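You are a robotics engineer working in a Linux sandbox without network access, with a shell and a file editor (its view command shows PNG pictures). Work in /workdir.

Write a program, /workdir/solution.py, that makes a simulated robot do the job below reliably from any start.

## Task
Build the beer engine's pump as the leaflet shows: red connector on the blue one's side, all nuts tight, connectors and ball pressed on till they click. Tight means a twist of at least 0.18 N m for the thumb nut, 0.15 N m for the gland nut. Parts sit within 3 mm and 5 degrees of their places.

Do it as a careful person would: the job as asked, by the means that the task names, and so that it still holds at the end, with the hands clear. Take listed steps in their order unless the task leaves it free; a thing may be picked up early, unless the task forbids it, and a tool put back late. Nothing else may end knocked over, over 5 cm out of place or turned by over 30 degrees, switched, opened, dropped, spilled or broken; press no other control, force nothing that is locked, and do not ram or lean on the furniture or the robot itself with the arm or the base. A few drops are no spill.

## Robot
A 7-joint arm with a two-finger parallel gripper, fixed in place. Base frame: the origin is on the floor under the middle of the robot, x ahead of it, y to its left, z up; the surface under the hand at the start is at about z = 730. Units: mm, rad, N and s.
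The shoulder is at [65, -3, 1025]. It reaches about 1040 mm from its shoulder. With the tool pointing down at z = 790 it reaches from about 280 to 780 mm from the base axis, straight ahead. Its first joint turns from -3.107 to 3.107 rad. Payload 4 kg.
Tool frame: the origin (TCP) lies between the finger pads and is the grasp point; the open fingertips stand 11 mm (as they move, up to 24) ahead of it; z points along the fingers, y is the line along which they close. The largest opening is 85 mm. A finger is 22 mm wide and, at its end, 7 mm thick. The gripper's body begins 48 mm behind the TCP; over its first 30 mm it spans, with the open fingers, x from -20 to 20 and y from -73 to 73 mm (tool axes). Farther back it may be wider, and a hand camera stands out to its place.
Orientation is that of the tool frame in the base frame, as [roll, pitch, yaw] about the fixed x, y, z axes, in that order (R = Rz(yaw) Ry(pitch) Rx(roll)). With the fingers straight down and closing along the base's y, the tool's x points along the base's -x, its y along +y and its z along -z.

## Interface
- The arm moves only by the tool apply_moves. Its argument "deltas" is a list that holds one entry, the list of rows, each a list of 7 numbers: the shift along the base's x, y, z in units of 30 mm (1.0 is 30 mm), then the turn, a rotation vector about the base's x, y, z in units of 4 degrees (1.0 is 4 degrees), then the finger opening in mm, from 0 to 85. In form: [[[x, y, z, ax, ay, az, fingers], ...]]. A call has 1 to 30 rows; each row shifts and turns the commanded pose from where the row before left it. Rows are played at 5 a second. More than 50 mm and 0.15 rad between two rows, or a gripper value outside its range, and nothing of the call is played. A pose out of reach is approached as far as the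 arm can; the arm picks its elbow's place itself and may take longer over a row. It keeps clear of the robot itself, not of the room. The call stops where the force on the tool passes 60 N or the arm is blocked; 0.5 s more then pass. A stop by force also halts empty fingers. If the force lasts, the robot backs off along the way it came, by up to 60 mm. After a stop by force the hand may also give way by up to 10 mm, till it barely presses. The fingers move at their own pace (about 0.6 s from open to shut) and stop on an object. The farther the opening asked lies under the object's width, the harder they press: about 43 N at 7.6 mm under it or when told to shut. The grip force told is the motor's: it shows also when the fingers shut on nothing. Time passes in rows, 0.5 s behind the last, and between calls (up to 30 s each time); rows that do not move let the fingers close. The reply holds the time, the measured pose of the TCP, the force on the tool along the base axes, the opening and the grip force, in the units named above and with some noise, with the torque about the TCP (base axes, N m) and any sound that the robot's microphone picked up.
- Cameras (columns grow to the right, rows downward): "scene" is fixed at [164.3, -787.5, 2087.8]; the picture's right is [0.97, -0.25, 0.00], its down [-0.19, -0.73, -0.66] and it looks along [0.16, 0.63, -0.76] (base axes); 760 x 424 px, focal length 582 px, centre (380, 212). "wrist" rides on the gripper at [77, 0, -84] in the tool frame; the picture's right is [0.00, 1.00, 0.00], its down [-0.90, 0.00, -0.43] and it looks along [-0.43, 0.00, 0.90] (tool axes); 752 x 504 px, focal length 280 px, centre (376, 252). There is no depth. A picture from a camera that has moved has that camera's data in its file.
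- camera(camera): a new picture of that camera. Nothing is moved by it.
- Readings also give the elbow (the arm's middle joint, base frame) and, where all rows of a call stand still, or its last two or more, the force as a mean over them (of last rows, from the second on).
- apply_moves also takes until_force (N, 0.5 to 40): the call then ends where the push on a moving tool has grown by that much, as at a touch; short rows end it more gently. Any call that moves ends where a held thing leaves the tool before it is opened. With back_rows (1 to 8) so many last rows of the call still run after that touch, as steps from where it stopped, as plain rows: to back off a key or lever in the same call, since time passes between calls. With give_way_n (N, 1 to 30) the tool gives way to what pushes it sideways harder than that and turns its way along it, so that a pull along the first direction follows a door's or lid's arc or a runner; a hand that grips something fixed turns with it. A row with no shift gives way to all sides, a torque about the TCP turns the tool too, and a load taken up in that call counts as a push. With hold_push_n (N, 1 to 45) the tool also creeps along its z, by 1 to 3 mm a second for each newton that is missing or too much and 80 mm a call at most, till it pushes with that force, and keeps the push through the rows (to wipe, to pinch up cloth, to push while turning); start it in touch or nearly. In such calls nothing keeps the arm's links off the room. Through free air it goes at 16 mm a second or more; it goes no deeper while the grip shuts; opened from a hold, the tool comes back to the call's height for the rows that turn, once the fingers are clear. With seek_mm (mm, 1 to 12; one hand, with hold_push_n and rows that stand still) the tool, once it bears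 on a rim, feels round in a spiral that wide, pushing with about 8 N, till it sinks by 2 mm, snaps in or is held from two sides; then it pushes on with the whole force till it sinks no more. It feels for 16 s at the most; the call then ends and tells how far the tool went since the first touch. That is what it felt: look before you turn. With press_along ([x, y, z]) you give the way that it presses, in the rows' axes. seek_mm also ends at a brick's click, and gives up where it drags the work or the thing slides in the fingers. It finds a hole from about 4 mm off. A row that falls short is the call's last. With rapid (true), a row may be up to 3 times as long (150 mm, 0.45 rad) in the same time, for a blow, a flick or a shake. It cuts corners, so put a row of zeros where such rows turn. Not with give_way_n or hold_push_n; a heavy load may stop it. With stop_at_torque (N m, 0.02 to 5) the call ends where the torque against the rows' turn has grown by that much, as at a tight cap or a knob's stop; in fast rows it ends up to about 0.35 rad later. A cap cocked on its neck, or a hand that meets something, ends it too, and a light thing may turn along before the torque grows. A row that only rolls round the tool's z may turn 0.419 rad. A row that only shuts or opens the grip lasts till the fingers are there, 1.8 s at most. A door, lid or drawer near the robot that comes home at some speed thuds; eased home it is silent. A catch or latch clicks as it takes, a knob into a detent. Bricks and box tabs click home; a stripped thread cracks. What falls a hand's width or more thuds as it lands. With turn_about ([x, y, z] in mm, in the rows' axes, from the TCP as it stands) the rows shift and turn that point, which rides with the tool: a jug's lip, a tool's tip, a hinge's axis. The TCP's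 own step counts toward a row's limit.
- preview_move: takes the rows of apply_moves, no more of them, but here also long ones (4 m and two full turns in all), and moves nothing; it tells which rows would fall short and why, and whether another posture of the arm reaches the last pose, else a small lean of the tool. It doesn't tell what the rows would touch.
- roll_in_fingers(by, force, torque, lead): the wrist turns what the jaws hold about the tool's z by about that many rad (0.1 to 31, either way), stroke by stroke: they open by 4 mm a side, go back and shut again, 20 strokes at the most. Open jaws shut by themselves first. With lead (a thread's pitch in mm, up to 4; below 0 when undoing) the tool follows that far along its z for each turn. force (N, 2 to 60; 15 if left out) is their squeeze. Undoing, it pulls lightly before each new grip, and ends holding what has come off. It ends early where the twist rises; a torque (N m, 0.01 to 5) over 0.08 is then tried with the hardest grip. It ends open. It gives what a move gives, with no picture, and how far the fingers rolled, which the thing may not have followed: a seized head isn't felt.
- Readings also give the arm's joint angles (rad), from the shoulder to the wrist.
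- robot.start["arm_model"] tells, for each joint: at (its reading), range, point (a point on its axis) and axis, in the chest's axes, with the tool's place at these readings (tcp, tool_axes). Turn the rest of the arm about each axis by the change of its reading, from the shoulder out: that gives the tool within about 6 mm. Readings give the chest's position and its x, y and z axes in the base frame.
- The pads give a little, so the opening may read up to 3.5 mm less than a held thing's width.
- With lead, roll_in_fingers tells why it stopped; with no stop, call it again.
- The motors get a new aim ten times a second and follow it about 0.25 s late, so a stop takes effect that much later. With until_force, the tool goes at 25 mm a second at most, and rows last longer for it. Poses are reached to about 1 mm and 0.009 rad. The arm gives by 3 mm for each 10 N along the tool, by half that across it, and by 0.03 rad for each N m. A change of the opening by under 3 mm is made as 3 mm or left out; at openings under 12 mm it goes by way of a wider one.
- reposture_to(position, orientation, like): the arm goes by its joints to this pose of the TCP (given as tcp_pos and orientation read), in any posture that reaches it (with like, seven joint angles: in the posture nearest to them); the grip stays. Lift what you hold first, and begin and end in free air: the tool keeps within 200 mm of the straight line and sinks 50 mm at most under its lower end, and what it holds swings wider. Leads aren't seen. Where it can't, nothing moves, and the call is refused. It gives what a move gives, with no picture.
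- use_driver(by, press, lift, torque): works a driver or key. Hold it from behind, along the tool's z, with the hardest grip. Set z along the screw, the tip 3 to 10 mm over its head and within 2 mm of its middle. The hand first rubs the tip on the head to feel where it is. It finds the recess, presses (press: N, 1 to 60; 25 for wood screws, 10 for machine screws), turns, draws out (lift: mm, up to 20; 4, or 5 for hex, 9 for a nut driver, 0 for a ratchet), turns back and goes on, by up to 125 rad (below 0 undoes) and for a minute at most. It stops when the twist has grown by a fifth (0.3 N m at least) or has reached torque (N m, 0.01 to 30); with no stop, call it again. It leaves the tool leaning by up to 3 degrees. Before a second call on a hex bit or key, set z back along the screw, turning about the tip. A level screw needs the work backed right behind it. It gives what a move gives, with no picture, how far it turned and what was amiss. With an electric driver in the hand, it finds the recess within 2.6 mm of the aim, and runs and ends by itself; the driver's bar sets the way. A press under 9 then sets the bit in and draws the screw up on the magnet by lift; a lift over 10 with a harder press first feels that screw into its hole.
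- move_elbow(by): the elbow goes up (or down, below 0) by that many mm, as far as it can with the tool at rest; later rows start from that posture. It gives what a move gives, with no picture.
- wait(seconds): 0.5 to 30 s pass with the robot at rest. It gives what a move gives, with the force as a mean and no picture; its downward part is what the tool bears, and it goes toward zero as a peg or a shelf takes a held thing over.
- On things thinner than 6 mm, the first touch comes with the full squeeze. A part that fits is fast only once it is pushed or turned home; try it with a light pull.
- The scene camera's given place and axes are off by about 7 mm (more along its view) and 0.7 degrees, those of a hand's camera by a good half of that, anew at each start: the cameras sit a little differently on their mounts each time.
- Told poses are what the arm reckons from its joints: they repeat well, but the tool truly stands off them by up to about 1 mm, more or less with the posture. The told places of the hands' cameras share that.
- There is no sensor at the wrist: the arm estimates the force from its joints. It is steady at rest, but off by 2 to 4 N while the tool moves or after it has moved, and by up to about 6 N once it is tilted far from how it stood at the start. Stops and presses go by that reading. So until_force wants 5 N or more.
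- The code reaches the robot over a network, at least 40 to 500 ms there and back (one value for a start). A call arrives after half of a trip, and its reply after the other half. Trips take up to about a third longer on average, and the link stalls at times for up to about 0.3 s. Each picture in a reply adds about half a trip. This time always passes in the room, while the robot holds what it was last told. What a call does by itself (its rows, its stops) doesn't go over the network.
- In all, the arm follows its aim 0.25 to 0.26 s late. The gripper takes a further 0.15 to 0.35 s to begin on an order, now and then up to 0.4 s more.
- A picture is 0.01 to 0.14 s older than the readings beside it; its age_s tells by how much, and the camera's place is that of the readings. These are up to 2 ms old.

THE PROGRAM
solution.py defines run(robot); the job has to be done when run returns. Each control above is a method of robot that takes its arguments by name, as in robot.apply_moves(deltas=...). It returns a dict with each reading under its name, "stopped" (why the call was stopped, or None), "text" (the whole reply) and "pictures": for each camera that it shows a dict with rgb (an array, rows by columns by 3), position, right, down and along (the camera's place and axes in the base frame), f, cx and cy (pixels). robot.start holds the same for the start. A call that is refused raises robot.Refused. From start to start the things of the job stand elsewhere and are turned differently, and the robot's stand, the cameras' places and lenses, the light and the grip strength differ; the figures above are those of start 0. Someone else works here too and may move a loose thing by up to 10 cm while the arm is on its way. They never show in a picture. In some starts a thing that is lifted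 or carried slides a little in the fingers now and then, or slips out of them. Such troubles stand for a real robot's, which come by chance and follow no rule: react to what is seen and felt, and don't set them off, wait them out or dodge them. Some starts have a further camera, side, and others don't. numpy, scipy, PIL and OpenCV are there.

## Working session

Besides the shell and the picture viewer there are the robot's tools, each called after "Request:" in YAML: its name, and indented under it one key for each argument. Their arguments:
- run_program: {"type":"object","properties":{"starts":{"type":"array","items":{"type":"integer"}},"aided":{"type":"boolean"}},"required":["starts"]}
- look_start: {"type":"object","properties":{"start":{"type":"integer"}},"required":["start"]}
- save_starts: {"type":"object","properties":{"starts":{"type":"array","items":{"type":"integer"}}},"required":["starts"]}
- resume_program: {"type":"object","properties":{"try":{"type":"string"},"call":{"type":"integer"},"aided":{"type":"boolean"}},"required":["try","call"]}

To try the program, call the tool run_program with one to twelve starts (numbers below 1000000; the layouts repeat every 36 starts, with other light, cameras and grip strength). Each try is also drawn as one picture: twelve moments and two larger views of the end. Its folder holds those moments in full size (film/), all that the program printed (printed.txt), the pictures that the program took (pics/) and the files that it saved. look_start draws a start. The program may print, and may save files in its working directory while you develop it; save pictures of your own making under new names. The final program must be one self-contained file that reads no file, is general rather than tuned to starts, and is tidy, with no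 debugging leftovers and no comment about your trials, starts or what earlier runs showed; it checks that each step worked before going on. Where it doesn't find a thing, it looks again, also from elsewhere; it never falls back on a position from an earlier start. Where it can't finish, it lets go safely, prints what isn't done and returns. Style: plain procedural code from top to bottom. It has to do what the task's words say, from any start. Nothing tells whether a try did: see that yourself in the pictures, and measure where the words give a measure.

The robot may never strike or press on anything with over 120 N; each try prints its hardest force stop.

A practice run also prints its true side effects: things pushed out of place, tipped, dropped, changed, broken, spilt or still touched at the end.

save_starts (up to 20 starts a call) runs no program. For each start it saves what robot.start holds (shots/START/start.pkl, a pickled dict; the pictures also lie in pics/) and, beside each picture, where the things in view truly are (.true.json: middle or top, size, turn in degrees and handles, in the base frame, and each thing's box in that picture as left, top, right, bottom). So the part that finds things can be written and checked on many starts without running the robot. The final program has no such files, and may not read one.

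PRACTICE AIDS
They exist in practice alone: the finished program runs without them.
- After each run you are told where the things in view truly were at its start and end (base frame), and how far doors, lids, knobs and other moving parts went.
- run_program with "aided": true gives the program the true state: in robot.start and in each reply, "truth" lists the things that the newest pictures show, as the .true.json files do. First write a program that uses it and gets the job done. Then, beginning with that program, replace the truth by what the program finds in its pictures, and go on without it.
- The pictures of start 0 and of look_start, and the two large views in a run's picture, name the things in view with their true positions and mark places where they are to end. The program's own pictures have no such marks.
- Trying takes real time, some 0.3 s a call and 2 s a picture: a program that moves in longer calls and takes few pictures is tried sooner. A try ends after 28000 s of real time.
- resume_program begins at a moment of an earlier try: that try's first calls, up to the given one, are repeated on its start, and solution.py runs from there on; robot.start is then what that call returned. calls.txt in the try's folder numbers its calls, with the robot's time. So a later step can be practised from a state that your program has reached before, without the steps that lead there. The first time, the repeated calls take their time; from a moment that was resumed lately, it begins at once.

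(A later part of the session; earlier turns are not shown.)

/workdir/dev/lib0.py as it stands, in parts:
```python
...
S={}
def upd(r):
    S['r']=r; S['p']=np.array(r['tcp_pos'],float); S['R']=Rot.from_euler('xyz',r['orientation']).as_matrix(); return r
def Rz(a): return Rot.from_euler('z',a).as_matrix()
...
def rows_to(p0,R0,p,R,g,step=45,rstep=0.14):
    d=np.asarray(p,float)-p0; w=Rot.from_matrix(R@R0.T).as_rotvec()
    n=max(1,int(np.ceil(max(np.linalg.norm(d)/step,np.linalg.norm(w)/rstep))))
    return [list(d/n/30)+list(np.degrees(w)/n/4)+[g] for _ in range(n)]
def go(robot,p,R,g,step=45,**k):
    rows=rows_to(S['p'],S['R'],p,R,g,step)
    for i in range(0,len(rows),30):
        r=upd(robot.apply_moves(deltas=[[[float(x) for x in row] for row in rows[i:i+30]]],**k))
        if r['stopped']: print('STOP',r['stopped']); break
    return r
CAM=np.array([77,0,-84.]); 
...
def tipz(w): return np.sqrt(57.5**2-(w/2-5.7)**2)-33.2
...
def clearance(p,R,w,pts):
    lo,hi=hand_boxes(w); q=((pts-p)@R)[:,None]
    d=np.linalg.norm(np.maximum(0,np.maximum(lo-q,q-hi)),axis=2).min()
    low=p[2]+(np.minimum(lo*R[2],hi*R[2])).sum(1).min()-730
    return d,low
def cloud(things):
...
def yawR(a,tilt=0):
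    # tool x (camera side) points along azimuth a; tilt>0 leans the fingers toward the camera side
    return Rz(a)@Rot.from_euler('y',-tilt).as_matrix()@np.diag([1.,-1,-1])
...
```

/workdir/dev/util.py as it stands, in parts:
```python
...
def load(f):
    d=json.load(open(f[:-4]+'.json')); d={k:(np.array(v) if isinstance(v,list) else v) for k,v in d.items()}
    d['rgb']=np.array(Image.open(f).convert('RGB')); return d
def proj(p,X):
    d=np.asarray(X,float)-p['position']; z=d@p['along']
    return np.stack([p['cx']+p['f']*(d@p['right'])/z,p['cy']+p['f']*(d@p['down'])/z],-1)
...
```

View /tmp/a.png

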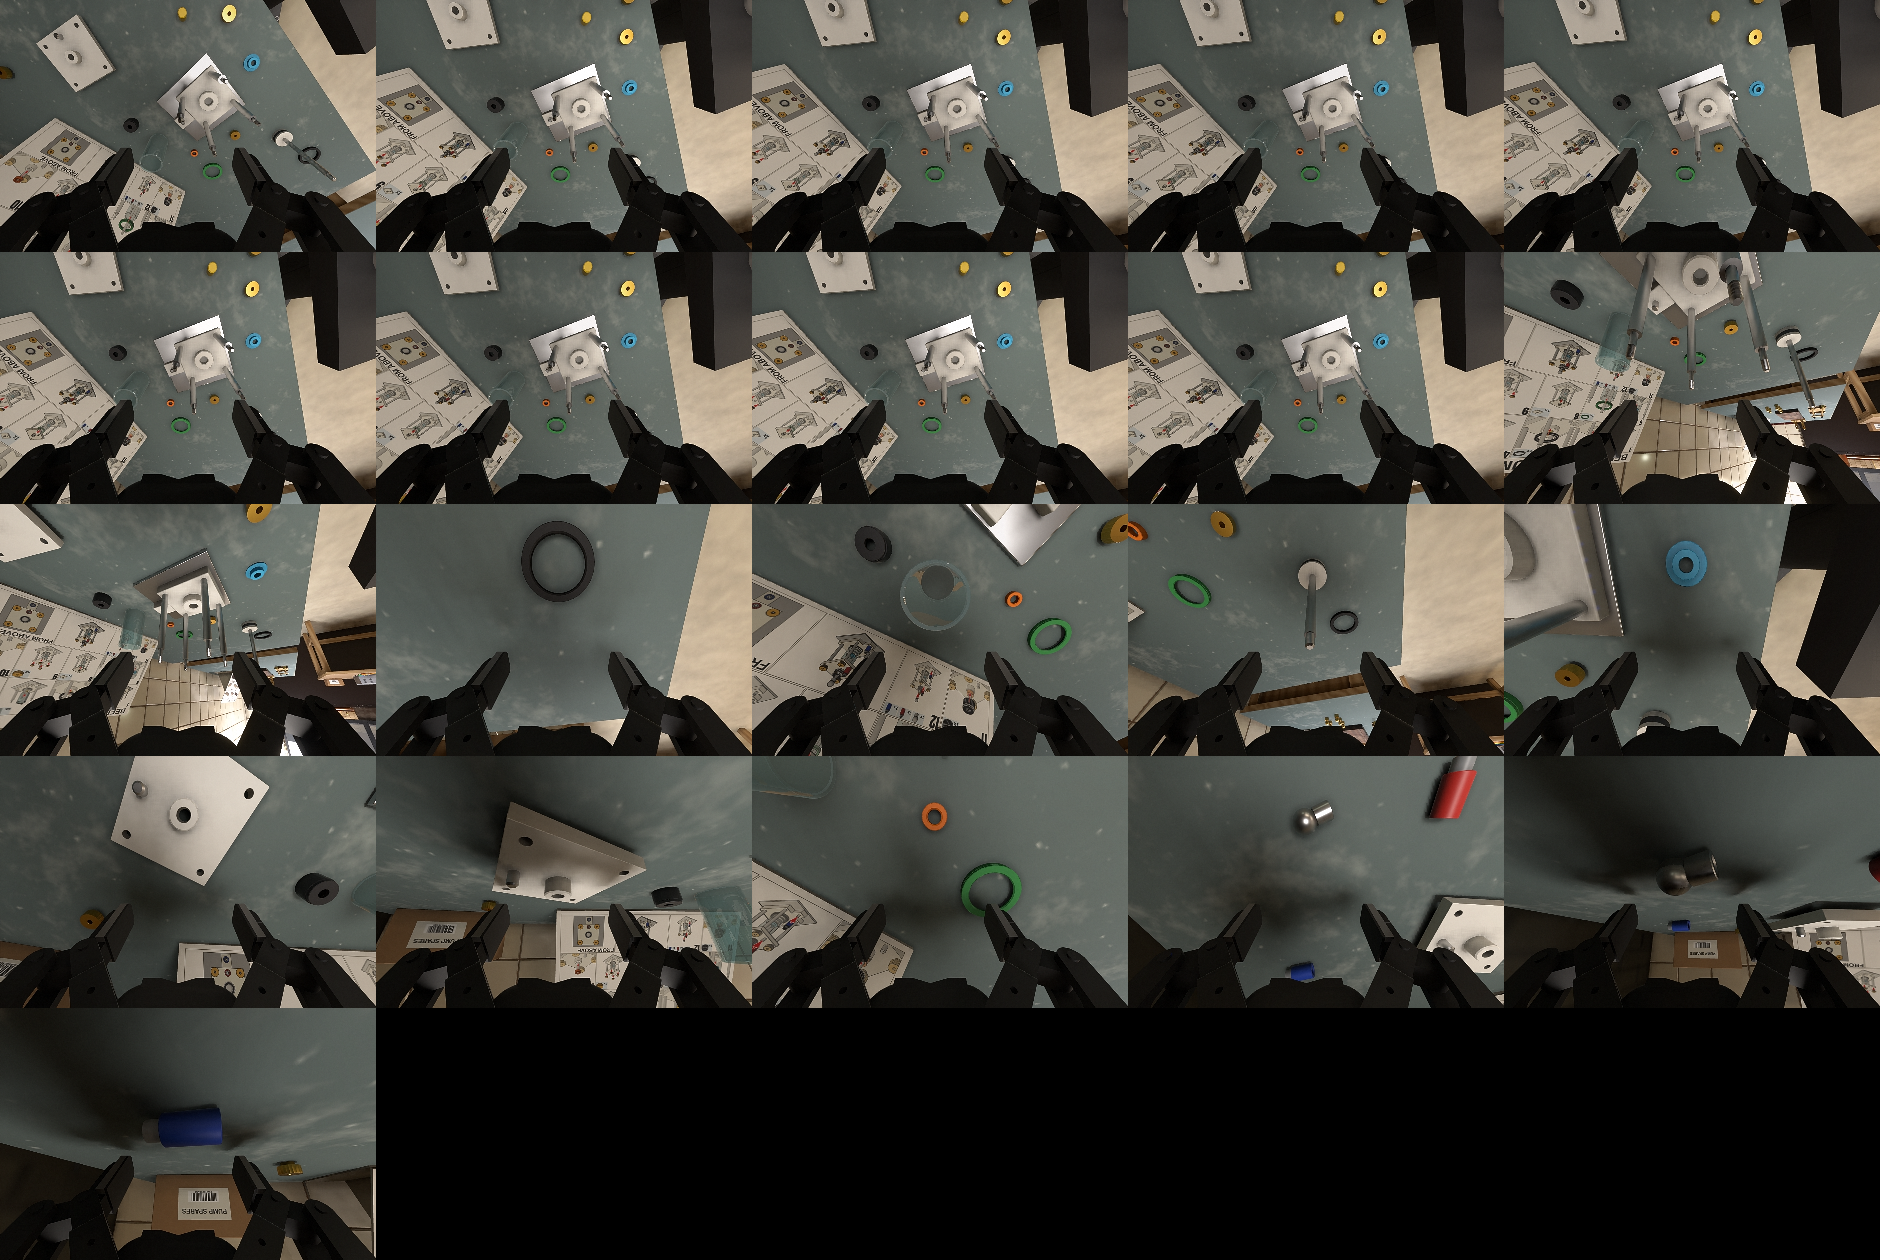

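```bash
cd /workdir; cat >> dev/lib0.py <<'E'
wrap=lambda a:(a+np.pi)%(2*np.pi)-np.pi
def axrot(a,t):
    K=np.array([[0,-a[2],a[1]],[a[2],0,-a[0]],[-a[1],a[0],0]]); return np.eye(3)+np.sin(t)*K+(1-np.cos(t))*K@K
def fk(q):
    m=S['model']; R=np.eye(3); t=np.array([0,0,1024.75]); pts=[];axs=[]
    for a,p,ax,qi in zip(m['at'],m['point'],m['axis'],q):
        ax=np.array(ax)/np.linalg.norm(ax); p=np.array(p)
        pts.append(R@p+t); axs.append(R@ax); Ri=axrot(ax,qi-a); t=t+R@(p-Ri@p); R=R@Ri
    return R@np.array(m['tcp'])+t,R@np.array(m['tool_axes']).T,np.array(pts),np.array(axs)
def ik(p,R):
    w=np.asarray(p)-R[:,2]*309.5-[60,0,1024.75]; d=np.linalg.norm(w)
    if d>733 or d<240: return None
    q4=np.arccos((d*d-420.8**2-314.3**2)/(2*420.8*314.3))
    q=np.zeros(7); q[0]=np.arctan2(w[1],w[0]); q[3]=q4
    q[1]=np.arctan2(np.hypot(w[0],w[1]),w[2])-np.arctan2(314.3*np.sin(q4),420.8+314.3*np.cos(q4))
    M=(Rz(q[0])@axrot([0,1,0],q[1]+q4)).T@R@np.diag([-1.,-1,1])
    a,b,c=Rot.from_matrix(M).as_euler('ZYZ'); q[4:]=-a,b,-c
    return q
def repost(robot,p,R):
    return upd(robot.reposture_to(position=[float(v) for v in p],orientation=[float(v) for v in Rot.from_matrix(R).as_euler('xyz')],like=[float(v) for v in ik(p,R)]))
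def fly(robot,p,R,g,z=960):
    p=np.array(p,float)
    if S['p'][2]<z-1: go(robot,[*S['p'][:2],z],S['R'],g)
    top=np.array([*p[:2],max(z,p[2])]); p0=S['p']; R0=S['R']
    az=lambda p:np.arctan2(p[1],p[0]-60)
    ya=lambda R:np.arctan2(-R[0,1],R[1,1])+np.pi
    q=S['r']['joint angles']; q1=ik(top,R)
    est=q1[0]+q1[6]-q[0]-q[6]; dy=est+wrap(ya(R)-ya(R0)-est)
    n=int(max(abs(dy)/0.12,np.linalg.norm(top-p0)/40,4))+1
    w=Rot.from_matrix((Rz(dy)@R0).T@R).as_rotvec()
    rows=[];pp,RR=p0,R0
    for i in range(1,n+1):
        s=i/n; a=az(p0)+(az(top)-az(p0))*s; r=np.hypot(p0[0]-60,p0[1])*(1-s)+np.hypot(top[0]-60,top[1])*s
        q=np.array([60+r*np.cos(a),r*np.sin(a),p0[2]*(1-s)+top[2]*s]); Q=Rz(dy*s)@R0@Rot.from_rotvec(w*s).as_matrix()
        rows+=rows_to(pp,RR,q,Q,g); pp,RR=q,Q
    for i in range(0,len(rows),30):
        r=upd(robot.apply_moves(deltas=[[[float(x) for x in row] for row in rows[i:i+30]]]))
    if np.linalg.norm(S['p']-top)>5: print('SHORT',top,r['text']); repost(robot,top,R)
    return go(robot,p,R,g)
def show(tag):
    r=S['r']; print(tag,'t',r['time'],r['tcp_pos'],r['orientation'],'F',r['wrist_force'],'M',r['moment'],'w',r['gripper_width'],r['grip_force'],'q',r['joint angles'],r['stopped'] or '',[l for l in r['text'].split('\n') if l.split(':')[0] not in ('time','tcp_pos','orientation','wrist_force','moment','gripper_width','grip_force','joint angles','elbow','chest position','chest axes')])
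def mv(robot,rows,**k): return upd(robot.apply_moves(deltas=[[[float(x) for x in row] for row in rows]],**k))
E
cat > dev/p1.py <<'E'
import json
def run(robot):
    upd(robot.start); S['model']=robot.start['arm_model']
    show('start'); print(ik(S['p'],S['R']))
    def pic(tag):
        show(tag); upd(robot.wait(seconds=0.5)); show('  w'); robot.camera(camera='wrist')
    for a in (2.4,1.2,0,-1.2,-2.4):
        fly(robot,[480,0,980],yawR(a),85); pic('cal')
    for y in (300,100,-100,-300):
        fly(robot,[500,y,1060],yawR(np.arctan2(y,440),0.44),85); pic('survey')
    repost(robot,[480,0,980],yawR(0)); show('repost')
    for i in range(3): mv(robot,[[0,0,0,0,0,0,85]]); show('zero')
    for i in range(3): mv(robot,[[0.01,0,0,0,0,0,85]]); show('0.3x')
    for i in range(3): mv(robot,[[0,0.01,0,0,0,0,85]]); show('0.3y')
    for i in range(3): mv(robot,[[1,0,0,0,0,0,85]]); show('30x'); mv(robot,[[-1,0,0,0,0,0,85]]); show('-30x')
    for g in (0,30,60,85):
        fly(robot,[480,-150,765],yawR(0),g,z=765 if g else 960); show('over')
        mv(robot,[[0,0,-0.1,0,0,0,g]]*10,until_force=8); show('touch %d'%g); upd(robot.wait(seconds=0.5)); show('  w')
        for i in range(3): mv(robot,[[0,0,0.5/30,0,0,0,g]]); show('  up')
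        go(robot,[480,-150,770],yawR(0),g)
    fly(robot,[480,-70,765],yawR(np.pi/2*0),0,z=800)
    mv(robot,[[0,0.1,0,0,0,0,0]]*25,until_force=30); show('push'); r=robot.camera(camera='wrist'); print(r['truth'][0])
    go(robot,[480,-70,765],yawR(0),0); r=robot.camera(camera='wrist'); print(r['truth'][0])
E
cat dev/lib0.py dev/p1.py > solution.py
```

```text
(no output)
```

Request:
run_program:
  starts: [6]
  aided: true

```text
start 6: the program ran to its end; ended at 122 s after 91 calls; force stops 0; side effects: none; picture: runs/008_start6/film.png
truly, at the start (base frame, mm): pump base middle [468.0, 39.0, 808.0], turned 85.0 degrees; foot valve middle [372.0, -107.0, 743.0], turned -73.0 degrees; bottom seal middle [367.0, 382.0, 734.0], turned 161.0 degrees; pump barrel middle [625.0, 30.0, 777.0], turned -157.0 degrees; piston middle [389.0, 263.0, 810.0], turned 142.0 degrees; flap valve middle [331.0, 58.0, 736.0], turned -9.0 degrees; top seal middle [598.0, 216.0, 734.0], turned 48.0 degrees; top block middle [569.0, -217.0, 747.0], turned -21.0 degrees; gland seal middle [586.0, 128.0, 734.0], turned 154.0 degrees; thumb nut middle [469.0, 165.0, 737.0], turned -75.0 degrees; thumb nut middle [288.0, -104.0, 737.0], turned 143.0 degrees; thumb nut middle [710.0, -326.0, 737.0], turned -82.0 degrees; thumb nut middle [312.0, -44.0, 737.0], turned 175.0 degrees; gland nut middle [629.0, -53.0, 741.0], turned -141.0 degrees; rod ball middle [388.0, -356.0, 739.0], turned 6.0 degrees; inlet connector middle [575.0, -436.0, 739.0], turned -1.0 degrees
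truly, at the end (base frame, mm): pump base middle [477.0, 63.0, 808.0], turned 96.0 degrees; foot valve middle [372.0, -107.0, 743.0], turned -73.0 degrees; bottom seal middle [367.0, 382.0, 734.0], turned 161.0 degrees; pump barrel middle [625.0, 30.0, 777.0], turned -157.0 degrees; piston middle [389.0, 263.0, 810.0], turned 142.0 degrees; flap valve middle [331.0, 58.0, 736.0], turned -9.0 degrees; top seal middle [598.0, 216.0, 734.0], turned 48.0 degrees; top block middle [569.0, -217.0, 747.0], turned -21.0 degrees; thumb nut middle [288.0, -104.0, 737.0], turned 143.0 degrees; thumb nut middle [710.0, -326.0, 737.0], turned -82.0 degrees; thumb nut middle [312.0, -44.0, 737.0], turned 175.0 degrees; gland nut middle [629.0, -53.0, 741.0], turned -141.0 degrees; rod ball middle [388.0, -356.0, 739.0], turned 6.0 degrees; inlet connector middle [575.0, -436.0, 739.0], turned -1.0 degrees; outlet connector middle [401.0, -246.0, 739.0], turned -108.0 degrees; leaflet middle [828.0, 10.0, 863.0], turned -86.0 degrees
] M [0.14, -0.08, 0.1] w 59.9 0.0 q [-0.321, 0.757, 0.04, 1.855, -0.058, 0.534, 0.401]  ["joints allow a turn about the tool's z of: [4.363, -3.665]"]
  up t 98.3 [480.6, -150.3, 750.2] [-3.138, 0.004, 0.0] F [1.1, 0.1, 0.0] M [-0.01, 0.05, 0.02] w 59.9 0.1 q [-0.321, 0.756, 0.04, 1.855, -0.058, 0.536, 0.401]  ["joints allow a turn about the tool's z of: [4.363, -3.665]"]
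over t 101.9 [480.1, -149.9, 765.6] [3.14, 0.0, 0.0] F [-1.1, -0.9, 0.0] M [0.0, -0.15, 0.01] w 84.8 0.1 q [-0.312, 0.721, 0.045, 1.859, -0.052, 0.564, 0.393]  ["joints allow a turn about the tool's z of: [4.363, -3.665]"]
touch 85 t 104.8 [480.3, -150.0, 741.0] [3.14, 0.0, 0.0] F [-1.8, -2.4, 2.4] M [0.39, -0.33, 0.11] w 85.1 0.5 q [-0.318, 0.773, 0.04, 1.864, -0.056, 0.506, 0.396] stopped in row 10: the force on the tool changed by as much as was asked; the commanded pose now lies on the row's line, as far along as the tool got ["joints allow a turn about the tool's z of: [4.363, -3.665]", "stopped in row 10: the force on the tool changed by as much as was asked; the commanded pose now lies on the row's line, as far along as the tool got"]
  w t 106.0 [480.3, -150.0, 741.1] [3.14, 0.0, 0.0] F [-2.0, -2.5, 2.1] M [0.38, -0.35, 0.11] w 85.1 0.5 q [-0.318, 0.773, 0.04, 1.864, -0.056, 0.504, 0.394]  ['mean force: [-1.87, -2.49, 2.18]']
  up t 107.0 [480.3, -149.9, 741.1] [3.14, 0.0, 0.0] F [-1.7, -2.3, 1.7] M [0.36, -0.34, 0.1] w 84.8 0.1 q [-0.318, 0.773, 0.04, 1.864, -0.056, 0.504, 0.394]  ["joints allow a turn about the tool's z of: [4.363, -3.665]"]
  up t 107.9 [480.3, -149.9, 742.4] [3.14, 0.0, 0.0] F [-2.2, -1.9, 1.3] M [0.34, -0.45, -0.1] w 84.8 0.1 q [-0.316, 0.77, 0.042, 1.864, -0.056, 0.508, 0.394]  ["joints allow a turn about the tool's z of: [4.363, -3.665]"]
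  up t 108.8 [480.3, -149.9, 742.2] [3.14, 0.0, 0.0] F [-2.1, -1.9, 1.3] M [0.34, -0.44, -0.09] w 84.8 0.1 q [-0.316, 0.771, 0.042, 1.864, -0.056, 0.508, 0.394]  ["joints allow a turn about the tool's z of: [4.363, -3.665]"]
push t 119.9 [480.8, -2.2, 768.0] [-3.119, -0.019, -0.007] F [-5.6, -17.5, 4.9] M [1.27, -0.92, -0.19] w 0.0 24.8 q [0.003, 0.675, 0.04, 1.963, -0.103, 0.485, 0.11]  ["joints allow a turn about the tool's z of: [4.014, -4.189]"]
{'name': 'pump base', 'centre': [477.0, 63.0, 808.0], 'size': [150.0, 155.0, 156.0], 'yaw': 96.0, 'tilt': 0, 'foot_top_z': [730.0, 886.0]}
{'name': 'pump base', 'centre': [477.0, 63.0, 808.0], 'size': [150.0, 155.0, 156.0], 'yaw': 96.0, 'tilt': 0, 'foot_top_z': [730.0, 886.0]}
```

```bash
cd /workdir; cat runs/008_start6/printed.txt
```

```text
start t 0.0 [369.3, 309.3, 1075.8] [3.141, 0.0, -3.142] F [0.0, 0.0, 0.0] M [0.0, 0.0, 0.0] w 85.1 0.1 q [0.752, 0.305, -0.044, 1.398, 0.012, 1.438, 2.347]  []
[ 7.85101678e-01  3.03292875e-01  0.00000000e+00  1.39846605e+00
 -4.22665502e-04  1.43941462e+00  2.35613891e+00]
cal t 3.5 [480.6, -0.2, 980.3] [3.142, -0.001, 2.403] F [0.2, 0.8, 0.0] M [-0.25, 0.22, -0.12] w 85.1 0.0 q [0.183, 0.33, 0.253, 1.686, -0.091, 1.138, 2.498]  ["joints allow a turn about the tool's z of: [6.283, -0.698]"]
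  w t 4.8 [480.6, -0.2, 980.3] [3.142, -0.001, 2.403] F [0.2, 0.9, 0.0] M [-0.26, 0.21, -0.12] w 85.1 0.1 q [0.183, 0.33, 0.253, 1.686, -0.091, 1.138, 2.498]  ['mean force: [0.17, 0.9, 0.01]']
cal t 9.0 [479.9, 0.1, 980.1] [-3.14, 0.002, 1.197] F [-0.2, 0.9, -0.1] M [-0.07, -0.29, -0.02] w 85.1 0.0 q [0.368, 0.346, 0.504, 1.695, -0.18, 1.15, 1.382]  ["joints allow a turn about the tool's z of: [5.411, -1.92]"]
  w t 10.2 [479.9, 0.1, 980.1] [-3.14, 0.002, 1.197] F [-0.2, 0.9, -0.1] M [-0.07, -0.28, -0.03] w 85.1 0.1 q [0.368, 0.346, 0.504, 1.695, -0.18, 1.15, 1.382]  ['mean force: [-0.14, 0.98, -0.09]']
cal t 14.3 [479.9, -0.9, 979.8] [3.138, -0.002, 0.002] F [-0.5, 0.8, -0.6] M [-0.25, -0.17, 0.04] w 85.1 0.1 q [0.55, 0.384, 0.771, 1.703, -0.283, 1.169, 0.297]  ["joints allow a turn about the tool's z of: [4.189, -3.142]"]
  w t 15.5 [479.9, -0.8, 979.9] [3.138, -0.002, 0.002] F [-0.5, 0.7, -0.6] M [-0.25, -0.17, 0.05] w 85.1 0.1 q [0.552, 0.382, 0.771, 1.703, -0.283, 1.169, 0.297]  ['mean force: [-0.48, 0.76, -0.65]']
cal t 19.8 [480.0, 0.3, 980.2] [-3.14, 0.002, -1.192] F [-0.4, -0.8, 0.3] M [0.01, -0.17, 0.11] w 85.1 0.1 q [0.738, 0.478, 1.098, 1.709, -0.45, 1.236, -0.726]  ["joints allow a turn about the tool's z of: [2.967, -4.189]"]
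  w t 21.0 [480.0, 0.4, 980.2] [-3.14, 0.002, -1.192] F [-0.3, -0.9, 0.2] M [0.02, -0.17, 0.11] w 85.1 0.1 q [0.738, 0.478, 1.098, 1.709, -0.45, 1.236, -0.726]  ['mean force: [-0.29, -0.78, 0.22]']
cal t 25.3 [480.4, -1.1, 979.2] [3.136, 0.002, -2.403] F [-1.1, -0.9, -1.8] M [0.08, -0.21, 0.0] w 85.1 0.1 q [0.846, 0.646, 1.41, 1.709, -0.654, 1.368, -1.723]  ["joints allow a turn about the tool's z of: [1.745, -5.411]"]
  w t 26.6 [480.1, -0.9, 979.2] [3.138, 0.002, -2.403] F [-1.5, -1.0, -1.3] M [0.06, -0.24, 0.04] w 85.1 0.1 q [0.848, 0.646, 1.412, 1.71, -0.654, 1.368, -1.723]  ['mean force: [-1.48, -1.0, -1.21]']
survey t 33.8 [500.2, 300.4, 1060.5] [-3.138, -0.436, 0.599] F [-0.7, -1.0, -0.2] M [0.29, -0.18, -0.05] w 85.1 0.1 q [1.101, 0.269, 0.661, 1.642, -0.281, 0.862, 0.244]  ["joints allow a turn about the tool's z of: [4.014, -3.142]"]
  w t 35.0 [500.2, 300.3, 1060.3] [-3.14, -0.436, 0.601] F [-0.6, -0.8, -0.2] M [0.26, -0.17, -0.05] w 85.1 0.1 q [1.101, 0.269, 0.661, 1.642, -0.281, 0.862, 0.244]  ['mean force: [-0.65, -0.9, -0.21]']
survey t 38.3 [500.5, 99.6, 1060.1] [-3.138, -0.44, 0.222] F [2.0, -0.5, 0.8] M [0.01, 0.22, 0.1] w 85.1 0.0 q [1.009, 0.051, 0.843, 1.876, -0.086, 0.796, 0.094]  ["joints allow a turn about the tool's z of: [4.189, -2.967]"]
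  w t 39.5 [500.4, 99.7, 1060.2] [-3.138, -0.44, 0.222] F [1.9, -0.5, 0.8] M [0.01, 0.22, 0.11] w 85.1 0.1 q [1.009, 0.051, 0.843, 1.876, -0.086, 0.794, 0.094]  ['mean force: [1.91, -0.56, 0.75]']
survey t 43.3 [500.1, -99.9, 1060.3] [-3.138, -0.447, -0.227] F [-0.8, 1.0, 1.7] M [-0.1, -0.01, -0.03] w 85.1 0.1 q [0.716, 0.049, 1.004, 1.887, -0.094, 0.785, 0.103]  ["joints allow a turn about the tool's z of: [4.189, -2.967]"]
  w t 44.5 [500.0, -99.8, 1060.1] [-3.138, -0.445, -0.225] F [-0.9, 1.1, 1.7] M [-0.11, -0.02, -0.04] w 85.1 0.1 q [0.716, 0.049, 1.002, 1.887, -0.093, 0.785, 0.103]  ['mean force: [-0.82, 1.02, 1.73]']
survey t 48.6 [500.6, -299.7, 1059.4] [3.142, -0.443, -0.597] F [-0.3, -0.4, 0.6] M [-0.07, -0.35, -0.1] w 85.1 0.0 q [0.192, 0.354, 1.093, 1.662, -0.515, 0.915, 0.445]  ["joints allow a turn about the tool's z of: [4.014, -2.967]"]
  w t 49.9 [500.5, -299.8, 1059.4] [3.142, -0.443, -0.597] F [-0.3, -0.5, 0.6] M [-0.05, -0.36, -0.09] w 85.1 0.0 q [0.192, 0.354, 1.094, 1.662, -0.515, 0.915, 0.445]  ['mean force: [-0.29, -0.44, 0.58]']
repost t 53.9 [479.7, -0.2, 980.4] [-3.14, 0.0, 0.004] F [0.8, -0.3, 0.7] M [0.07, -0.02, -0.05] w 85.1 0.0 q [0.0, 0.326, 0.009, 1.682, -0.005, 1.133, 0.012]  []
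zero t 54.9 [479.8, -0.4, 980.2] [-3.138, 0.0, 0.004] F [0.8, -0.3, 0.6] M [0.06, -0.03, -0.05] w 85.1 0.1 q [0.0, 0.328, 0.009, 1.681, -0.007, 1.133, 0.014]  ['mean force: [0.73, -0.33, 0.65]', "joints allow a turn about the tool's z of: [4.189, -4.189]"]
zero t 55.8 [479.8, -0.4, 980.3] [-3.138, 0.0, 0.004] F [0.7, -0.3, 0.7] M [0.06, -0.04, -0.04] w 85.1 0.0 q [0.0, 0.326, 0.009, 1.681, -0.007, 1.133, 0.014]  ['mean force: [0.72, -0.32, 0.66]', "joints allow a turn about the tool's z of: [4.189, -4.189]"]
zero t 56.8 [479.8, -0.4, 980.3] [-3.138, 0.0, 0.004] F [0.8, -0.3, 0.7] M [0.06, -0.03, -0.05] w 85.1 0.0 q [0.0, 0.328, 0.009, 1.681, -0.007, 1.133, 0.014]  ['mean force: [0.71, -0.33, 0.66]', "joints allow a turn about the tool's z of: [4.189, -4.189]"]
0.3x t 57.7 [479.8, -0.4, 980.3] [-3.138, 0.0, 0.004] F [0.8, -0.3, 0.6] M [0.05, -0.02, -0.04] w 85.1 0.0 q [0.0, 0.328, 0.009, 1.681, -0.007, 1.133, 0.014]  ["joints allow a turn about the tool's z of: [4.189, -4.189]"]
0.3x t 58.6 [480.7, 0.3, 980.1] [-3.138, 0.0, 0.004] F [0.5, -1.0, -0.2] M [-0.01, -0.1, -0.04] w 85.1 0.1 q [0.002, 0.33, 0.009, 1.679, -0.007, 1.134, 0.012]  ["joints allow a turn about the tool's z of: [4.189, -4.189]"]
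0.3x t 59.6 [480.7, -0.1, 980.5] [-3.138, 0.0, 0.004] F [0.9, -0.9, -0.1] M [0.08, -0.08, -0.03] w 85.1 0.1 q [0.0, 0.328, 0.009, 1.679, -0.007, 1.134, 0.012]  ["joints allow a turn about the tool's z of: [4.189, -4.189]"]
0.3y t 60.5 [480.6, -0.1, 980.4] [-3.138, 0.0, 0.004] F [0.9, -0.9, -0.1] M [0.08, -0.08, -0.04] w 85.1 0.0 q [0.0, 0.328, 0.009, 1.679, -0.007, 1.134, 0.012]  ["joints allow a turn about the tool's z of: [4.189, -4.189]"]
0.3y t 61.5 [480.7, 0.9, 980.6] [-3.138, 0.0, 0.004] F [1.0, -1.7, -0.2] M [0.15, -0.05, -0.11] w 85.1 0.0 q [0.003, 0.328, 0.009, 1.679, -0.005, 1.134, 0.01]  ["joints allow a turn about the tool's z of: [4.189, -4.189]"]
0.3y t 62.4 [480.7, 0.8, 980.6] [-3.138, 0.0, 0.004] F [0.9, -1.6, -0.2] M [0.14, -0.06, -0.11] w 85.1 0.0 q [0.003, 0.328, 0.009, 1.679, -0.007, 1.134, 0.01]  ["joints allow a turn about the tool's z of: [4.189, -4.189]"]
30x t 63.4 [511.7, 0.7, 979.6] [-3.138, 0.001, 0.004] F [-1.2, -0.9, 0.1] M [0.07, -0.26, -0.18] w 85.1 0.0 q [0.003, 0.398, 0.01, 1.576, -0.007, 1.169, 0.012]  ["joints allow a turn about the tool's z of: [4.014, -4.014]"]
-30x t 64.4 [480.7, 1.5, 979.9] [-3.138, -0.002, 0.004] F [-0.5, -0.9, -0.8] M [0.09, 0.01, 0.08] w 85.1 0.0 q [0.003, 0.328, 0.007, 1.681, -0.007, 1.131, 0.009]  ["joints allow a turn about the tool's z of: [4.189, -4.189]"]
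30x t 65.5 [511.7, 0.8, 980.2] [-3.138, 0.0, 0.004] F [-1.8, -1.4, -1.0] M [-0.06, -0.4, -0.02] w 85.1 0.1 q [0.003, 0.396, 0.01, 1.578, -0.007, 1.168, 0.01]  ["joints allow a turn about the tool's z of: [4.014, -4.014]"]
-30x t 66.5 [481.1, 0.6, 980.1] [-3.138, -0.003, 0.004] F [2.3, -0.4, 0.2] M [0.06, 0.34, -0.08] w 85.1 0.1 q [0.002, 0.328, 0.007, 1.682, -0.005, 1.129, 0.01]  ["joints allow a turn about the tool's z of: [4.189, -4.189]"]
30x t 67.4 [511.4, 0.6, 980.4] [-3.138, 0.002, 0.003] F [-1.2, -1.7, -2.1] M [0.14, -0.24, 0.02] w 85.1 0.1 q [0.003, 0.396, 0.01, 1.576, -0.007, 1.171, 0.012]  ["joints allow a turn about the tool's z of: [4.014, -4.014]"]
-30x t 68.3 [480.9, 1.2, 980.2] [-3.138, -0.002, 0.003] F [-0.8, -0.7, 1.2] M [0.27, -0.11, 0.13] w 85.1 0.1 q [0.003, 0.328, 0.007, 1.682, -0.005, 1.129, 0.01]  ["joints allow a turn about the tool's z of: [4.189, -4.189]"]
over t 72.3 [479.8, -149.3, 765.1] [3.14, -0.002, 0.0] F [-1.0, -0.3, 0.9] M [-0.05, -0.31, 0.05] w 0.0 26.6 q [-0.311, 0.719, 0.049, 1.861, -0.058, 0.56, 0.396]  ["joints allow a turn about the tool's z of: [4.363, -3.665]"]
touch 0 t 74.4 [479.7, -149.3, 754.0] [3.14, -0.002, 0.0] F [0.1, 0.4, 2.6] M [-0.3, -0.14, 0.08] w 0.0 27.1 q [-0.312, 0.744, 0.047, 1.866, -0.059, 0.531, 0.396] stopped in row 6: the force on the tool changed by as much as was asked; the commanded pose now lies on the row's line, as far along as the tool got ["joints allow a turn about the tool's z of: [4.363, -3.665]", "stopped in row 6: the force on the tool changed by as much as was asked; the commanded pose now lies on the row's line, as far along as the tool got"]
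  w t 75.6 [479.7, -149.3, 754.0] [3.14, -0.002, 0.0] F [0.0, 0.4, 2.1] M [-0.29, -0.16, 0.08] w 0.0 26.6 q [-0.312, 0.744, 0.047, 1.866, -0.059, 0.531, 0.396]  ['mean force: [0.07, 0.48, 2.09]']
  up t 76.5 [479.7, -149.3, 754.0] [3.14, -0.002, 0.0] F [0.0, 0.5, 2.0] M [-0.3, -0.15, 0.08] w 0.0 26.2 q [-0.312, 0.744, 0.047, 1.866, -0.059, 0.531, 0.396]  ["joints allow a turn about the tool's z of: [4.363, -3.665]"]
  up t 77.5 [479.7, -149.1, 755.1] [3.138, -0.002, 0.0] F [-0.2, 0.1, 0.8] M [-0.14, -0.19, -0.02] w 0.0 27.1 q [-0.312, 0.74, 0.047, 1.866, -0.059, 0.532, 0.396]  ["joints allow a turn about the tool's z of: [4.363, -3.665]"]
  up t 78.4 [479.6, -149.1, 755.0] [3.14, -0.002, 0.0] F [-0.2, 0.1, 0.9] M [-0.13, -0.19, -0.02] w 0.0 26.8 q [-0.312, 0.742, 0.047, 1.866, -0.059, 0.532, 0.396]  ["joints allow a turn about the tool's z of: [4.363, -3.665]"]
over t 82.0 [480.0, -149.8, 765.5] [-3.136, 0.004, 0.0] F [-1.0, 0.5, 0.3] M [-0.15, -0.16, 0.09] w 30.1 0.0 q [-0.319, 0.723, 0.044, 1.852, -0.059, 0.572, 0.401]  ["joints allow a turn about the tool's z of: [4.363, -3.665]"]
touch 30 t 84.1 [480.2, -149.6, 753.7] [-3.138, 0.004, 0.0] F [-1.2, 0.9, 2.7] M [0.07, -0.2, 0.13] w 30.1 0.0 q [-0.319, 0.747, 0.042, 1.857, -0.059, 0.543, 0.401] stopped in row 7: the force on the tool changed by as much as was asked; the commanded pose now lies on the row's line, as far along as the tool got ["joints allow a turn about the tool's z of: [4.363, -3.665]", "stopped in row 7: the force on the tool changed by as much as was asked; the commanded pose now lies on the row's line, as far along as the tool got"]
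  w t 85.4 [480.3, -149.7, 753.7] [-3.138, 0.004, 0.0] F [-1.1, 0.8, 2.0] M [0.07, -0.19, 0.12] w 30.1 0.0 q [-0.319, 0.747, 0.042, 1.857, -0.059, 0.543, 0.401]  ['mean force: [-1.09, 0.82, 2.05]']
  up t 86.3 [480.3, -149.7, 753.7] [-3.138, 0.004, 0.0] F [-1.0, 0.8, 1.9] M [0.07, -0.17, 0.13] w 30.1 0.0 q [-0.319, 0.747, 0.042, 1.857, -0.059, 0.543, 0.401]  ["joints allow a turn about the tool's z of: [4.363, -3.665]"]
  up t 87.3 [480.1, -149.8, 754.8] [-3.138, 0.004, 0.0] F [-1.5, 0.5, 1.2] M [-0.19, -0.18, 0.02] w 30.1 0.1 q [-0.319, 0.745, 0.042, 1.857, -0.059, 0.545, 0.401]  ["joints allow a turn about the tool's z of: [4.363, -3.665]"]
  up t 88.2 [480.1, -149.8, 754.7] [-3.138, 0.004, 0.0] F [-1.5, 0.5, 1.1] M [-0.19, -0.19, 0.02] w 30.1 0.0 q [-0.319, 0.745, 0.042, 1.857, -0.059, 0.545, 0.401]  ["joints allow a turn about the tool's z of: [4.363, -3.665]"]
over t 91.8 [480.1, -150.7, 764.7] [-3.138, 0.004, 0.0] F [0.5, -0.8, 0.9] M [0.06, 0.04, 0.01] w 59.9 0.1 q [-0.321, 0.724, 0.042, 1.85, -0.058, 0.572, 0.4]  ["joints allow a turn about the tool's z of: [4.363, -3.665]"]
touch 60 t 94.2 [480.4, -150.9, 749.0] [-3.138, 0.004, 0.0] F [-0.3, -0.4, 2.7] M [0.18, 0.01, 0.07] w 59.9 0.1 q [-0.321, 0.757, 0.04, 1.855, -0.058, 0.532, 0.401] stopped in row 8: the force on the tool changed by as much as was asked; the commanded pose now lies on the row's line, as far along as the tool got ["joints allow a turn about the tool's z of: [4.363, -3.665]", "stopped in row 8: the force on the tool changed by as much as was asked; the commanded pose now lies on the row's line, as far along as the tool got"]
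  w t 95.4 [480.5, -151.0, 749.0] [-3.138, 0.004, 0.0] F [-0.1, -0.4, 2.3] M [0.19, 0.01, 0.07] w 59.9 0.0 q [-0.323, 0.757, 0.04, 1.855, -0.058, 0.532, 0.401]  ['mean force: [-0.12, -0.41, 2.26]']
  up t 96.4 [480.8, -150.3, 749.1] [-3.138, 0.004, 0.0] F [0.2, -0.5, 1.4] M [0.11, -0.07, 0.11] w 59.9 0.1 q [-0.321, 0.757, 0.04, 1.857, -0.058, 0.532, 0.401]  ["joints allow a turn about the tool's z of: [4.363, -3.665]"]
  up t 97.3 [480.8, -150.5, 749.1] [-3.138, 0.004, 0.0] F [0.2, -0.7, 1.3] M [0.14, -0.08, 0.1] w 59.9 0.0 q [-0.321, 0.757, 0.04, 1.855, -0.058, 0.534, 0.401]  ["joints allow a turn about the tool's z of: [4.363, -3.665]"]
  up t 98.3 [480.6, -150.3, 750.2] [-3.138, 0.004, 0.0] F [1.1, 0.1, 0.0] M [-0.01, 0.05, 0.02] w 59.9 0.1 q [-0.321, 0.756, 0.04, 1.855, -0.058, 0.536, 0.401]  ["joints allow a turn about the tool's z of: [4.363, -3.665]"]
over t 101.9 [480.1, -149.9, 765.6] [3.14, 0.0, 0.0] F [-1.1, -0.9, 0.0] M [0.0, -0.15, 0.01] w 84.8 0.1 q [-0.312, 0.721, 0.045, 1.859, -0.052, 0.564, 0.393]  ["joints allow a turn about the tool's z of: [4.363, -3.665]"]
touch 85 t 104.8 [480.3, -150.0, 741.0] [3.14, 0.0, 0.0] F [-1.8, -2.4, 2.4] M [0.39, -0.33, 0.11] w 85.1 0.5 q [-0.318, 0.773, 0.04, 1.864, -0.056, 0.506, 0.396] stopped in row 10: the force on the tool changed by as much as was asked; the commanded pose now lies on the row's line, as far along as the tool got ["joints allow a turn about the tool's z of: [4.363, -3.665]", "stopped in row 10: the force on the tool changed by as much as was asked; the commanded pose now lies on the row's line, as far along as the tool got"]
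  w t 106.0 [480.3, -150.0, 741.1] [3.14, 0.0, 0.0] F [-2.0, -2.5, 2.1] M [0.38, -0.35, 0.11] w 85.1 0.5 q [-0.318, 0.773, 0.04, 1.864, -0.056, 0.504, 0.394]  ['mean force: [-1.87, -2.49, 2.18]']
  up t 107.0 [480.3, -149.9, 741.1] [3.14, 0.0, 0.0] F [-1.7, -2.3, 1.7] M [0.36, -0.34, 0.1] w 84.8 0.1 q [-0.318, 0.773, 0.04, 1.864, -0.056, 0.504, 0.394]  ["joints allow a turn about the tool's z of: [4.363, -3.665]"]
  up t 107.9 [480.3, -149.9, 742.4] [3.14, 0.0, 0.0] F [-2.2, -1.9, 1.3] M [0.34, -0.45, -0.1] w 84.8 0.1 q [-0.316, 0.77, 0.042, 1.864, -0.056, 0.508, 0.394]  ["joints allow a turn about the tool's z of: [4.363, -3.665]"]
  up t 108.8 [480.3, -149.9, 742.2] [3.14, 0.0, 0.0] F [-2.1, -1.9, 1.3] M [0.34, -0.44, -0.09] w 84.8 0.1 q [-0.316, 0.771, 0.042, 1.864, -0.056, 0.508, 0.394]  ["joints allow a turn about the tool's z of: [4.363, -3.665]"]
push t 119.9 [480.8, -2.2, 768.0] [-3.119, -0.019, -0.007] F [-5.6, -17.5, 4.9] M [1.27, -0.92, -0.19] w 0.0 24.8 q [0.003, 0.675, 0.04, 1.963, -0.103, 0.485, 0.11]  ["joints allow a turn about the tool's z of: [4.014, -4.189]"]
{'name': 'pump base', 'centre': [477.0, 63.0, 808.0], 'size': [150.0, 155.0, 156.0], 'yaw': 96.0, 'tilt': 0, 'foot_top_z': [730.0, 886.0]}
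{'name': 'pump base', 'centre': [477.0, 63.0, 808.0], 'size': [150.0, 155.0, 156.0], 'yaw': 96.0, 'tilt': 0, 'foot_top_z': [730.0, 886.0]}
```

```bash
cd /workdir; cat > dev/cal0.py <<'E'
import sys; sys.path.insert(0,'dev')
from util import *
from scipy.optimize import least_squares
from scipy.spatial.transform import Rotation as Rot
np.set_printoptions(precision=3,suppress=True,linewidth=150)
def fix(p,x):
    M=np.c_[p['right'],p['down'],p['along']]; U,_,Vt=np.linalg.svd(M); M=U@Vt
    N=M@Rot.from_rotvec(x[3:6]/300).as_matrix()
    q=dict(p,position=p['position']+M@x[:3],right=N[:,0],down=N[:,1],along=N[:,2])
    if len(x)>7: q['f']=p['f']+x[7]; q['k']=x[8]/100
    return q
def hit(p,uv,z):
    a=(uv-[p['cx']-.5,p['cy']-.5])/p['f']; a=a*(1+p.get('k',0)*(a*a).sum(1,keepdims=True))
    d=a[:,:1]*p['right']+a[:,1:]*p['down']+p['along']
    return p['position']+d*((z-p['position'][2])/d[:,2:])
def ortho(p,o,n,s,z=730):
    X,Y=np.meshgrid(o[0]+np.arange(n)*s,o[1]+np.arange(n)*s)
    P=np.dstack([X,Y,0*X+z]); uv=(proj(p,P)-.5).astype(np.float32)
    im=cv2.remap(p['rgb'].astype(np.float32),uv[...,0],uv[...,1],cv2.INTER_CUBIC)
    ok=(uv[...,0]>3)&(uv[...,0]<748)&(uv[...,1]>3)&(uv[...,1]<440)&((uv[...,1]<285)|(abs(uv[...,0]-376)<80))&(np.linalg.norm(P-p['position'],axis=2)<1.7*(p['position'][2]-z))
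    return im,ok,uv
def matches(A,B,rad):
    c=(A['position']+B['position'])/2; s=1.0; n=800; o=c[:2]-400
    G=[]
    for p in (A,B):
        im,ok,uv=ortho(p,o,n,s); L=np.log(np.maximum(im,0)+8); g=L.mean(2)
        ch=cv2.GaussianBlur(L-g[...,None],(0,0),1.5); ok&=np.linalg.norm(ch-np.median(ch[ok],0),axis=2)<0.11
        ok&=abs(g-np.median(g[ok]))<0.7
        G.append((cv2.GaussianBlur(g,(0,0),1.0)-cv2.GaussianBlur(g,(0,0),5),cv2.erode(ok.astype(np.uint8),np.ones((31,31))),uv))
    m=G[0][1]&G[1][1]; m[:40]=0;m[-40:]=0;m[:,:40]=0;m[:,-40:]=0
    pts=cv2.goodFeaturesToTrack(G[0][0],200,0.01,12,mask=m,blockSize=9); out=[]
    if pts is None: return np.zeros((0,4))
    for x,y in pts[:,0].astype(int):
        h=13; r=cv2.matchTemplate(G[1][0][y-h-rad:y+h+rad+1,x-h-rad:x+h+rad+1],G[0][0][y-h:y+h+1,x-h:x+h+1],cv2.TM_CCOEFF_NORMED)
        j,i=np.unravel_index(r.argmax(),r.shape)
        if r[j,i]<0.75 or not(0<i<2*rad and 0<j<2*rad): continue
        dx=.5*(r[j,i-1]-r[j,i+1])/(r[j,i-1]-2*r[j,i]+r[j,i+1]); dy=.5*(r[j-1,i]-r[j+1,i])/(r[j-1,i]-2*r[j,i]+r[j+1,i])
        out.append(np.r_[proj(A,[o[0]+x*s,o[1]+y*s,730])-.5,proj(B,[o[0]+(x+i-rad+dx)*s,o[1]+(y+j-rad+dy)*s,730])-.5])
    return np.array(out).reshape(-1,4)
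def calibrate(P,npar=7,verbose=True):
    x=np.zeros(npar)
    for rad in (22,4):
        Q=[fix(p,x[:7]) for p in P]
        M=[(i,j,matches(Q[i],Q[j],rad)) for i in range(len(P)) for j in range(i+1,len(P)) if np.linalg.norm(Q[i]['position']-Q[j]['position'])<330]
        M=[m for m in M if len(m[2])>3]
        def res(x,split=False):
            Q=[fix(p,x) for p in P]; r=[(hit(Q[i],m[:,:2],730+x[6])-hit(Q[j],m[:,2:],730+x[6]))[:,:2] for i,j,m in M]
            return r if split else np.r_[np.concatenate(r).ravel(),x[:7]*0.02]
        for sc in (3,0.5): x=least_squares(res,x,loss='cauchy',f_scale=sc).x
        if verbose: print(x,np.median(abs(res(x))))
    if verbose:
        for (i,j,m),r in zip(M,res(x,True)): print(i,j,len(m),np.median(r,0),np.median(abs(r-np.median(r,0)),0))
    return x
if __name__=='__main__':
    f=sorted(glob.glob('runs/008_start6/pics/*_wrist.png'))[:10]
    P=[load(x) for x in f]
    calibrate(P,9,True); print(calibrate(P,7,False)); print(calibrate(P[1:6],7,False)); print(calibrate(P[6:],7,False))
E
time python3 dev/cal0.py
```

```text
[ 3.941  3.702  0.982  1.965  0.723 -0.042  0.307 -0.486  0.053] 0.18793646443966594
[ 3.935  3.66   1.011  1.932  0.724 -0.042  0.277 -0.472  0.055] 0.18450648009297765
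0 1 69 [0.142 0.227] [0.163 0.204]
0 6 150 [ 0.093 -0.133] [0.187 0.177]
0 7 126 [0.45  0.053] [0.189 0.149]
1 2 127 [-0.052 -0.315] [0.157 0.128]
1 3 110 [ 0.126 -0.218] [0.152 0.117]
1 4 113 [0.172 0.036] [0.075 0.112]
1 5 121 [ 0.159 -0.16 ] [0.122 0.109]
1 6 34 [-0.002 -0.33 ] [0.125 0.124]
1 7 94 [ 0.015 -0.163] [0.151 0.203]
1 8 123 [ 0.055 -0.252] [0.093 0.113]
2 3 126 [0.205 0.082] [0.117 0.17 ]
2 4 119 [0.264 0.265] [0.112 0.196]
2 5 123 [0.175 0.109] [0.124 0.119]
2 6 10 [-0.164 -1.065] [0.269 0.316]
2 7 84 [-0.052 -0.108] [0.111 0.151]
2 8 128 [0.116 0.038] [0.169 0.173]
3 4 97 [0.098 0.25 ] [0.117 0.106]
3 5 101 [-0.003  0.115] [0.108 0.081]
3 7 74 [-0.276  0.053] [0.103 0.164]
3 8 161 [0.072 0.027] [0.12  0.123]
4 5 90 [-0.086 -0.108] [0.088 0.11 ]
4 7 54 [-0.3   -0.233] [0.113 0.107]
4 8 133 [-0.087 -0.296] [0.131 0.107]
4 9 18 [-0.06  -0.028] [0.083 0.13 ]
5 7 89 [-0.224 -0.143] [0.142 0.103]
5 8 133 [-0.065 -0.131] [0.133 0.122]
5 9 36 [-0.15  -0.112] [0.07  0.136]
6 7 162 [0.217 0.109] [0.129 0.217]
7 8 109 [ 0.13  -0.057] [0.118 0.189]
8 9 174 [-0.099 -0.016] [0.11  0.202]
[ 3.949  3.523  0.375  1.86   0.718 -0.045  0.059]
[ 3.981 -7.114 48.8    1.688 -0.717  2.892  3.755]Traceback (most recent call last):
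  File "/workdir/dev/cal0.py", line 57, in <module>
    calibrate(P,9,True); print(calibrate(P,7,False)); print(calibrate(P[1:6],7,False)); print(calibrate(P[6:],7,False))
                                                                                              ~~~~~~~~~^^^^^^^^^^^^^^^
  File "/workdir/dev/cal0.py", line 49, in calibrate
    for sc in (3,0.5): x=least_squares(res,x,loss='cauchy',f_scale=sc).x
                         ~~~~~~~~~~~~~^^^^^^^^^^^^^^^^^^^^^^^^^^^^^^^^
    return func(*args, **kwargs)
    vector_fun = VectorFunction(
        fun_wrapped,
    ...<6 lines>...
        workers=workers
    )
    self._update_fun()
    ~~~~~~~~~~~~~~~~^^
    self.f = self.fun_wrapped(xp_copy(self.x))
             ~~~~~~~~~~~~~~~~^^^^^^^^^^^^^^^^^
    return np.atleast_1d(self.fun(x))
                         ~~~~~~~~^^^
    return self.f(x, *self.args, **self.kwargs)
           ~~~~~~^^^^^^^^^^^^^^^^^^^^^^^^^^^^^^
  File "/workdir/dev/cal0.py", line 48, in res
    return r if split else np.r_[np.concatenate(r).ravel(),x[:7]*0.02]
                                 ~~~~~~~~~~~~~~^^^
ValueError: need at least one array to concatenate

real	0m32.110s
user	0m32.428s
sys	0m3.121s
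```

```bash
cd /workdir; cat > dev/p1.py <<'E'
import json
def run(robot):
    upd(robot.start); S['model']=robot.start['arm_model']
    sc=robot.start['pictures']['scene']; st={378:12,302:13,398:14}[round(sc['position'][0])]
    th={}
    def note(r):
        for t in r.get('truth',[]): th[t['name']]=t
    note(robot.start); log=[]
    def pic(tag,cam='wrist'):
        r=robot.camera(camera=cam); log.append((tag,cam,S['r']['tcp_pos'],S['r']['orientation'],S['r']['gripper_width'])); json.dump(dict(log=log,things=th),open('log.json','w')); return r
    b=np.array(th['pump base']['centre']); az=np.arctan2(b[1],b[0]-60); u=np.array([np.cos(az),np.sin(az),0]); v=np.cross([0,0,1],u)
    for du,dv,z,a,t in ((0,60,1000,2,0),(-20,-90,1040,0,0.4),(0,-80,950,-2,0),(-75,0,925,0,0)):
        p=b+u*du+v*dv; p[2]=z; repost(robot,p,yawR(az+a,t)); note(pic('cal'))
    if st==13:
        for a,t,d,z in ((1.57,-0.8,170,900),(-1.57,-0.8,170,900),(-2.4,-0.9,190,850)):
            R=yawR(az+a,t); cam=b+d*np.array([np.cos(az+a),np.sin(az+a),0]); cam[2]=z+(30 if a>0 else 0)
            fly(robot,cam-R@CAM,R,85); pic('base')
    names={12:['top block','flap valve','gland nut','rod ball'],13:['piston','thumb nut','top seal'],14:['bottom seal','pump barrel','gland seal','inlet connector','foot valve']}[st]
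    if st==13: th['thumb nut']=dict(th['thumb nut'],centre=[530,153,737])
    allt=robot.start['truth']
    for n in names:
        t=th[n]; c=np.array(t['centre']); az=np.arctan2(c[1],c[0]-60)
        w,tip={'top block':(28,752),'piston':(12,868),'pump barrel':(51,805),'foot valve':(16,747),'gland nut':(35,740),'thumb nut':(26,736),'flap valve':(35,731),'rod ball':(20,732),'inlet connector':(18,732)}.get(n,(t['size'][0],731.5))
        pts=cloud([o for o in allt if o['centre']!=t['centre']]); g=min(85,w+16)
        p=np.array([c[0],c[1],tip+tipz(w)])
        cands=[az+a for a in np.arange(-2,2.1,0.25)]
        if t['tilt']>10: cands=[az+wrap(np.radians(t['yaw'])+k-az) for k in (np.pi/2,-np.pi/2)]; cands=[a for a in cands if abs(a-az)<2.6]
        a=max(cands,key=lambda a:min(25,clearance(p,yawR(a),g,pts)[0])-abs(a-az)); R=yawR(a)
        top=np.array([*p[:2],1000 if n=='piston' else 960])
        if ik(top,R) is None: print('far',n); continue
        fly(robot,top,R,g); go(robot,p+[0,0,45],R,g); pic(n+' above'); go(robot,p,R,g); pic(n+' at')
        mv(robot,[[0]*6+[max(0,w-8)]]); show(n+' grip'); go(robot,top,R,max(0,w-8)); show('lifted'); pic(n+' held')
        c=sc['position']+sc['along']*(330 if n in('piston','top block','pump barrel') else 230)
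        for k,z in enumerate((sc['right'],sc['right']*0.6-sc['along']*0.8)):
            x=sc['along']-z*(z@sc['along']); x/=np.linalg.norm(x); Q=np.c_[x,np.cross(z,x),z]
            try: upd(robot.reposture_to(position=[float(v) for v in c-z*(90 if n=='piston' else 40)],orientation=[float(v) for v in Rot.from_matrix(Q).as_euler('xyz')]))
            except robot.Refused as e: print('refused',e); continue
            pic(n+' show','scene')
        repost(robot,top+[0,0,60] if ik(top+[0,0,60],R) is not None else top,R); go(robot,p+[0,0,1],R,max(0,w-8)); show('back'); mv(robot,[[0]*6+[g]]); go(robot,top,R,g)
E
cat dev/lib0.py dev/p1.py > solution.py
```

```text
(no output)
```

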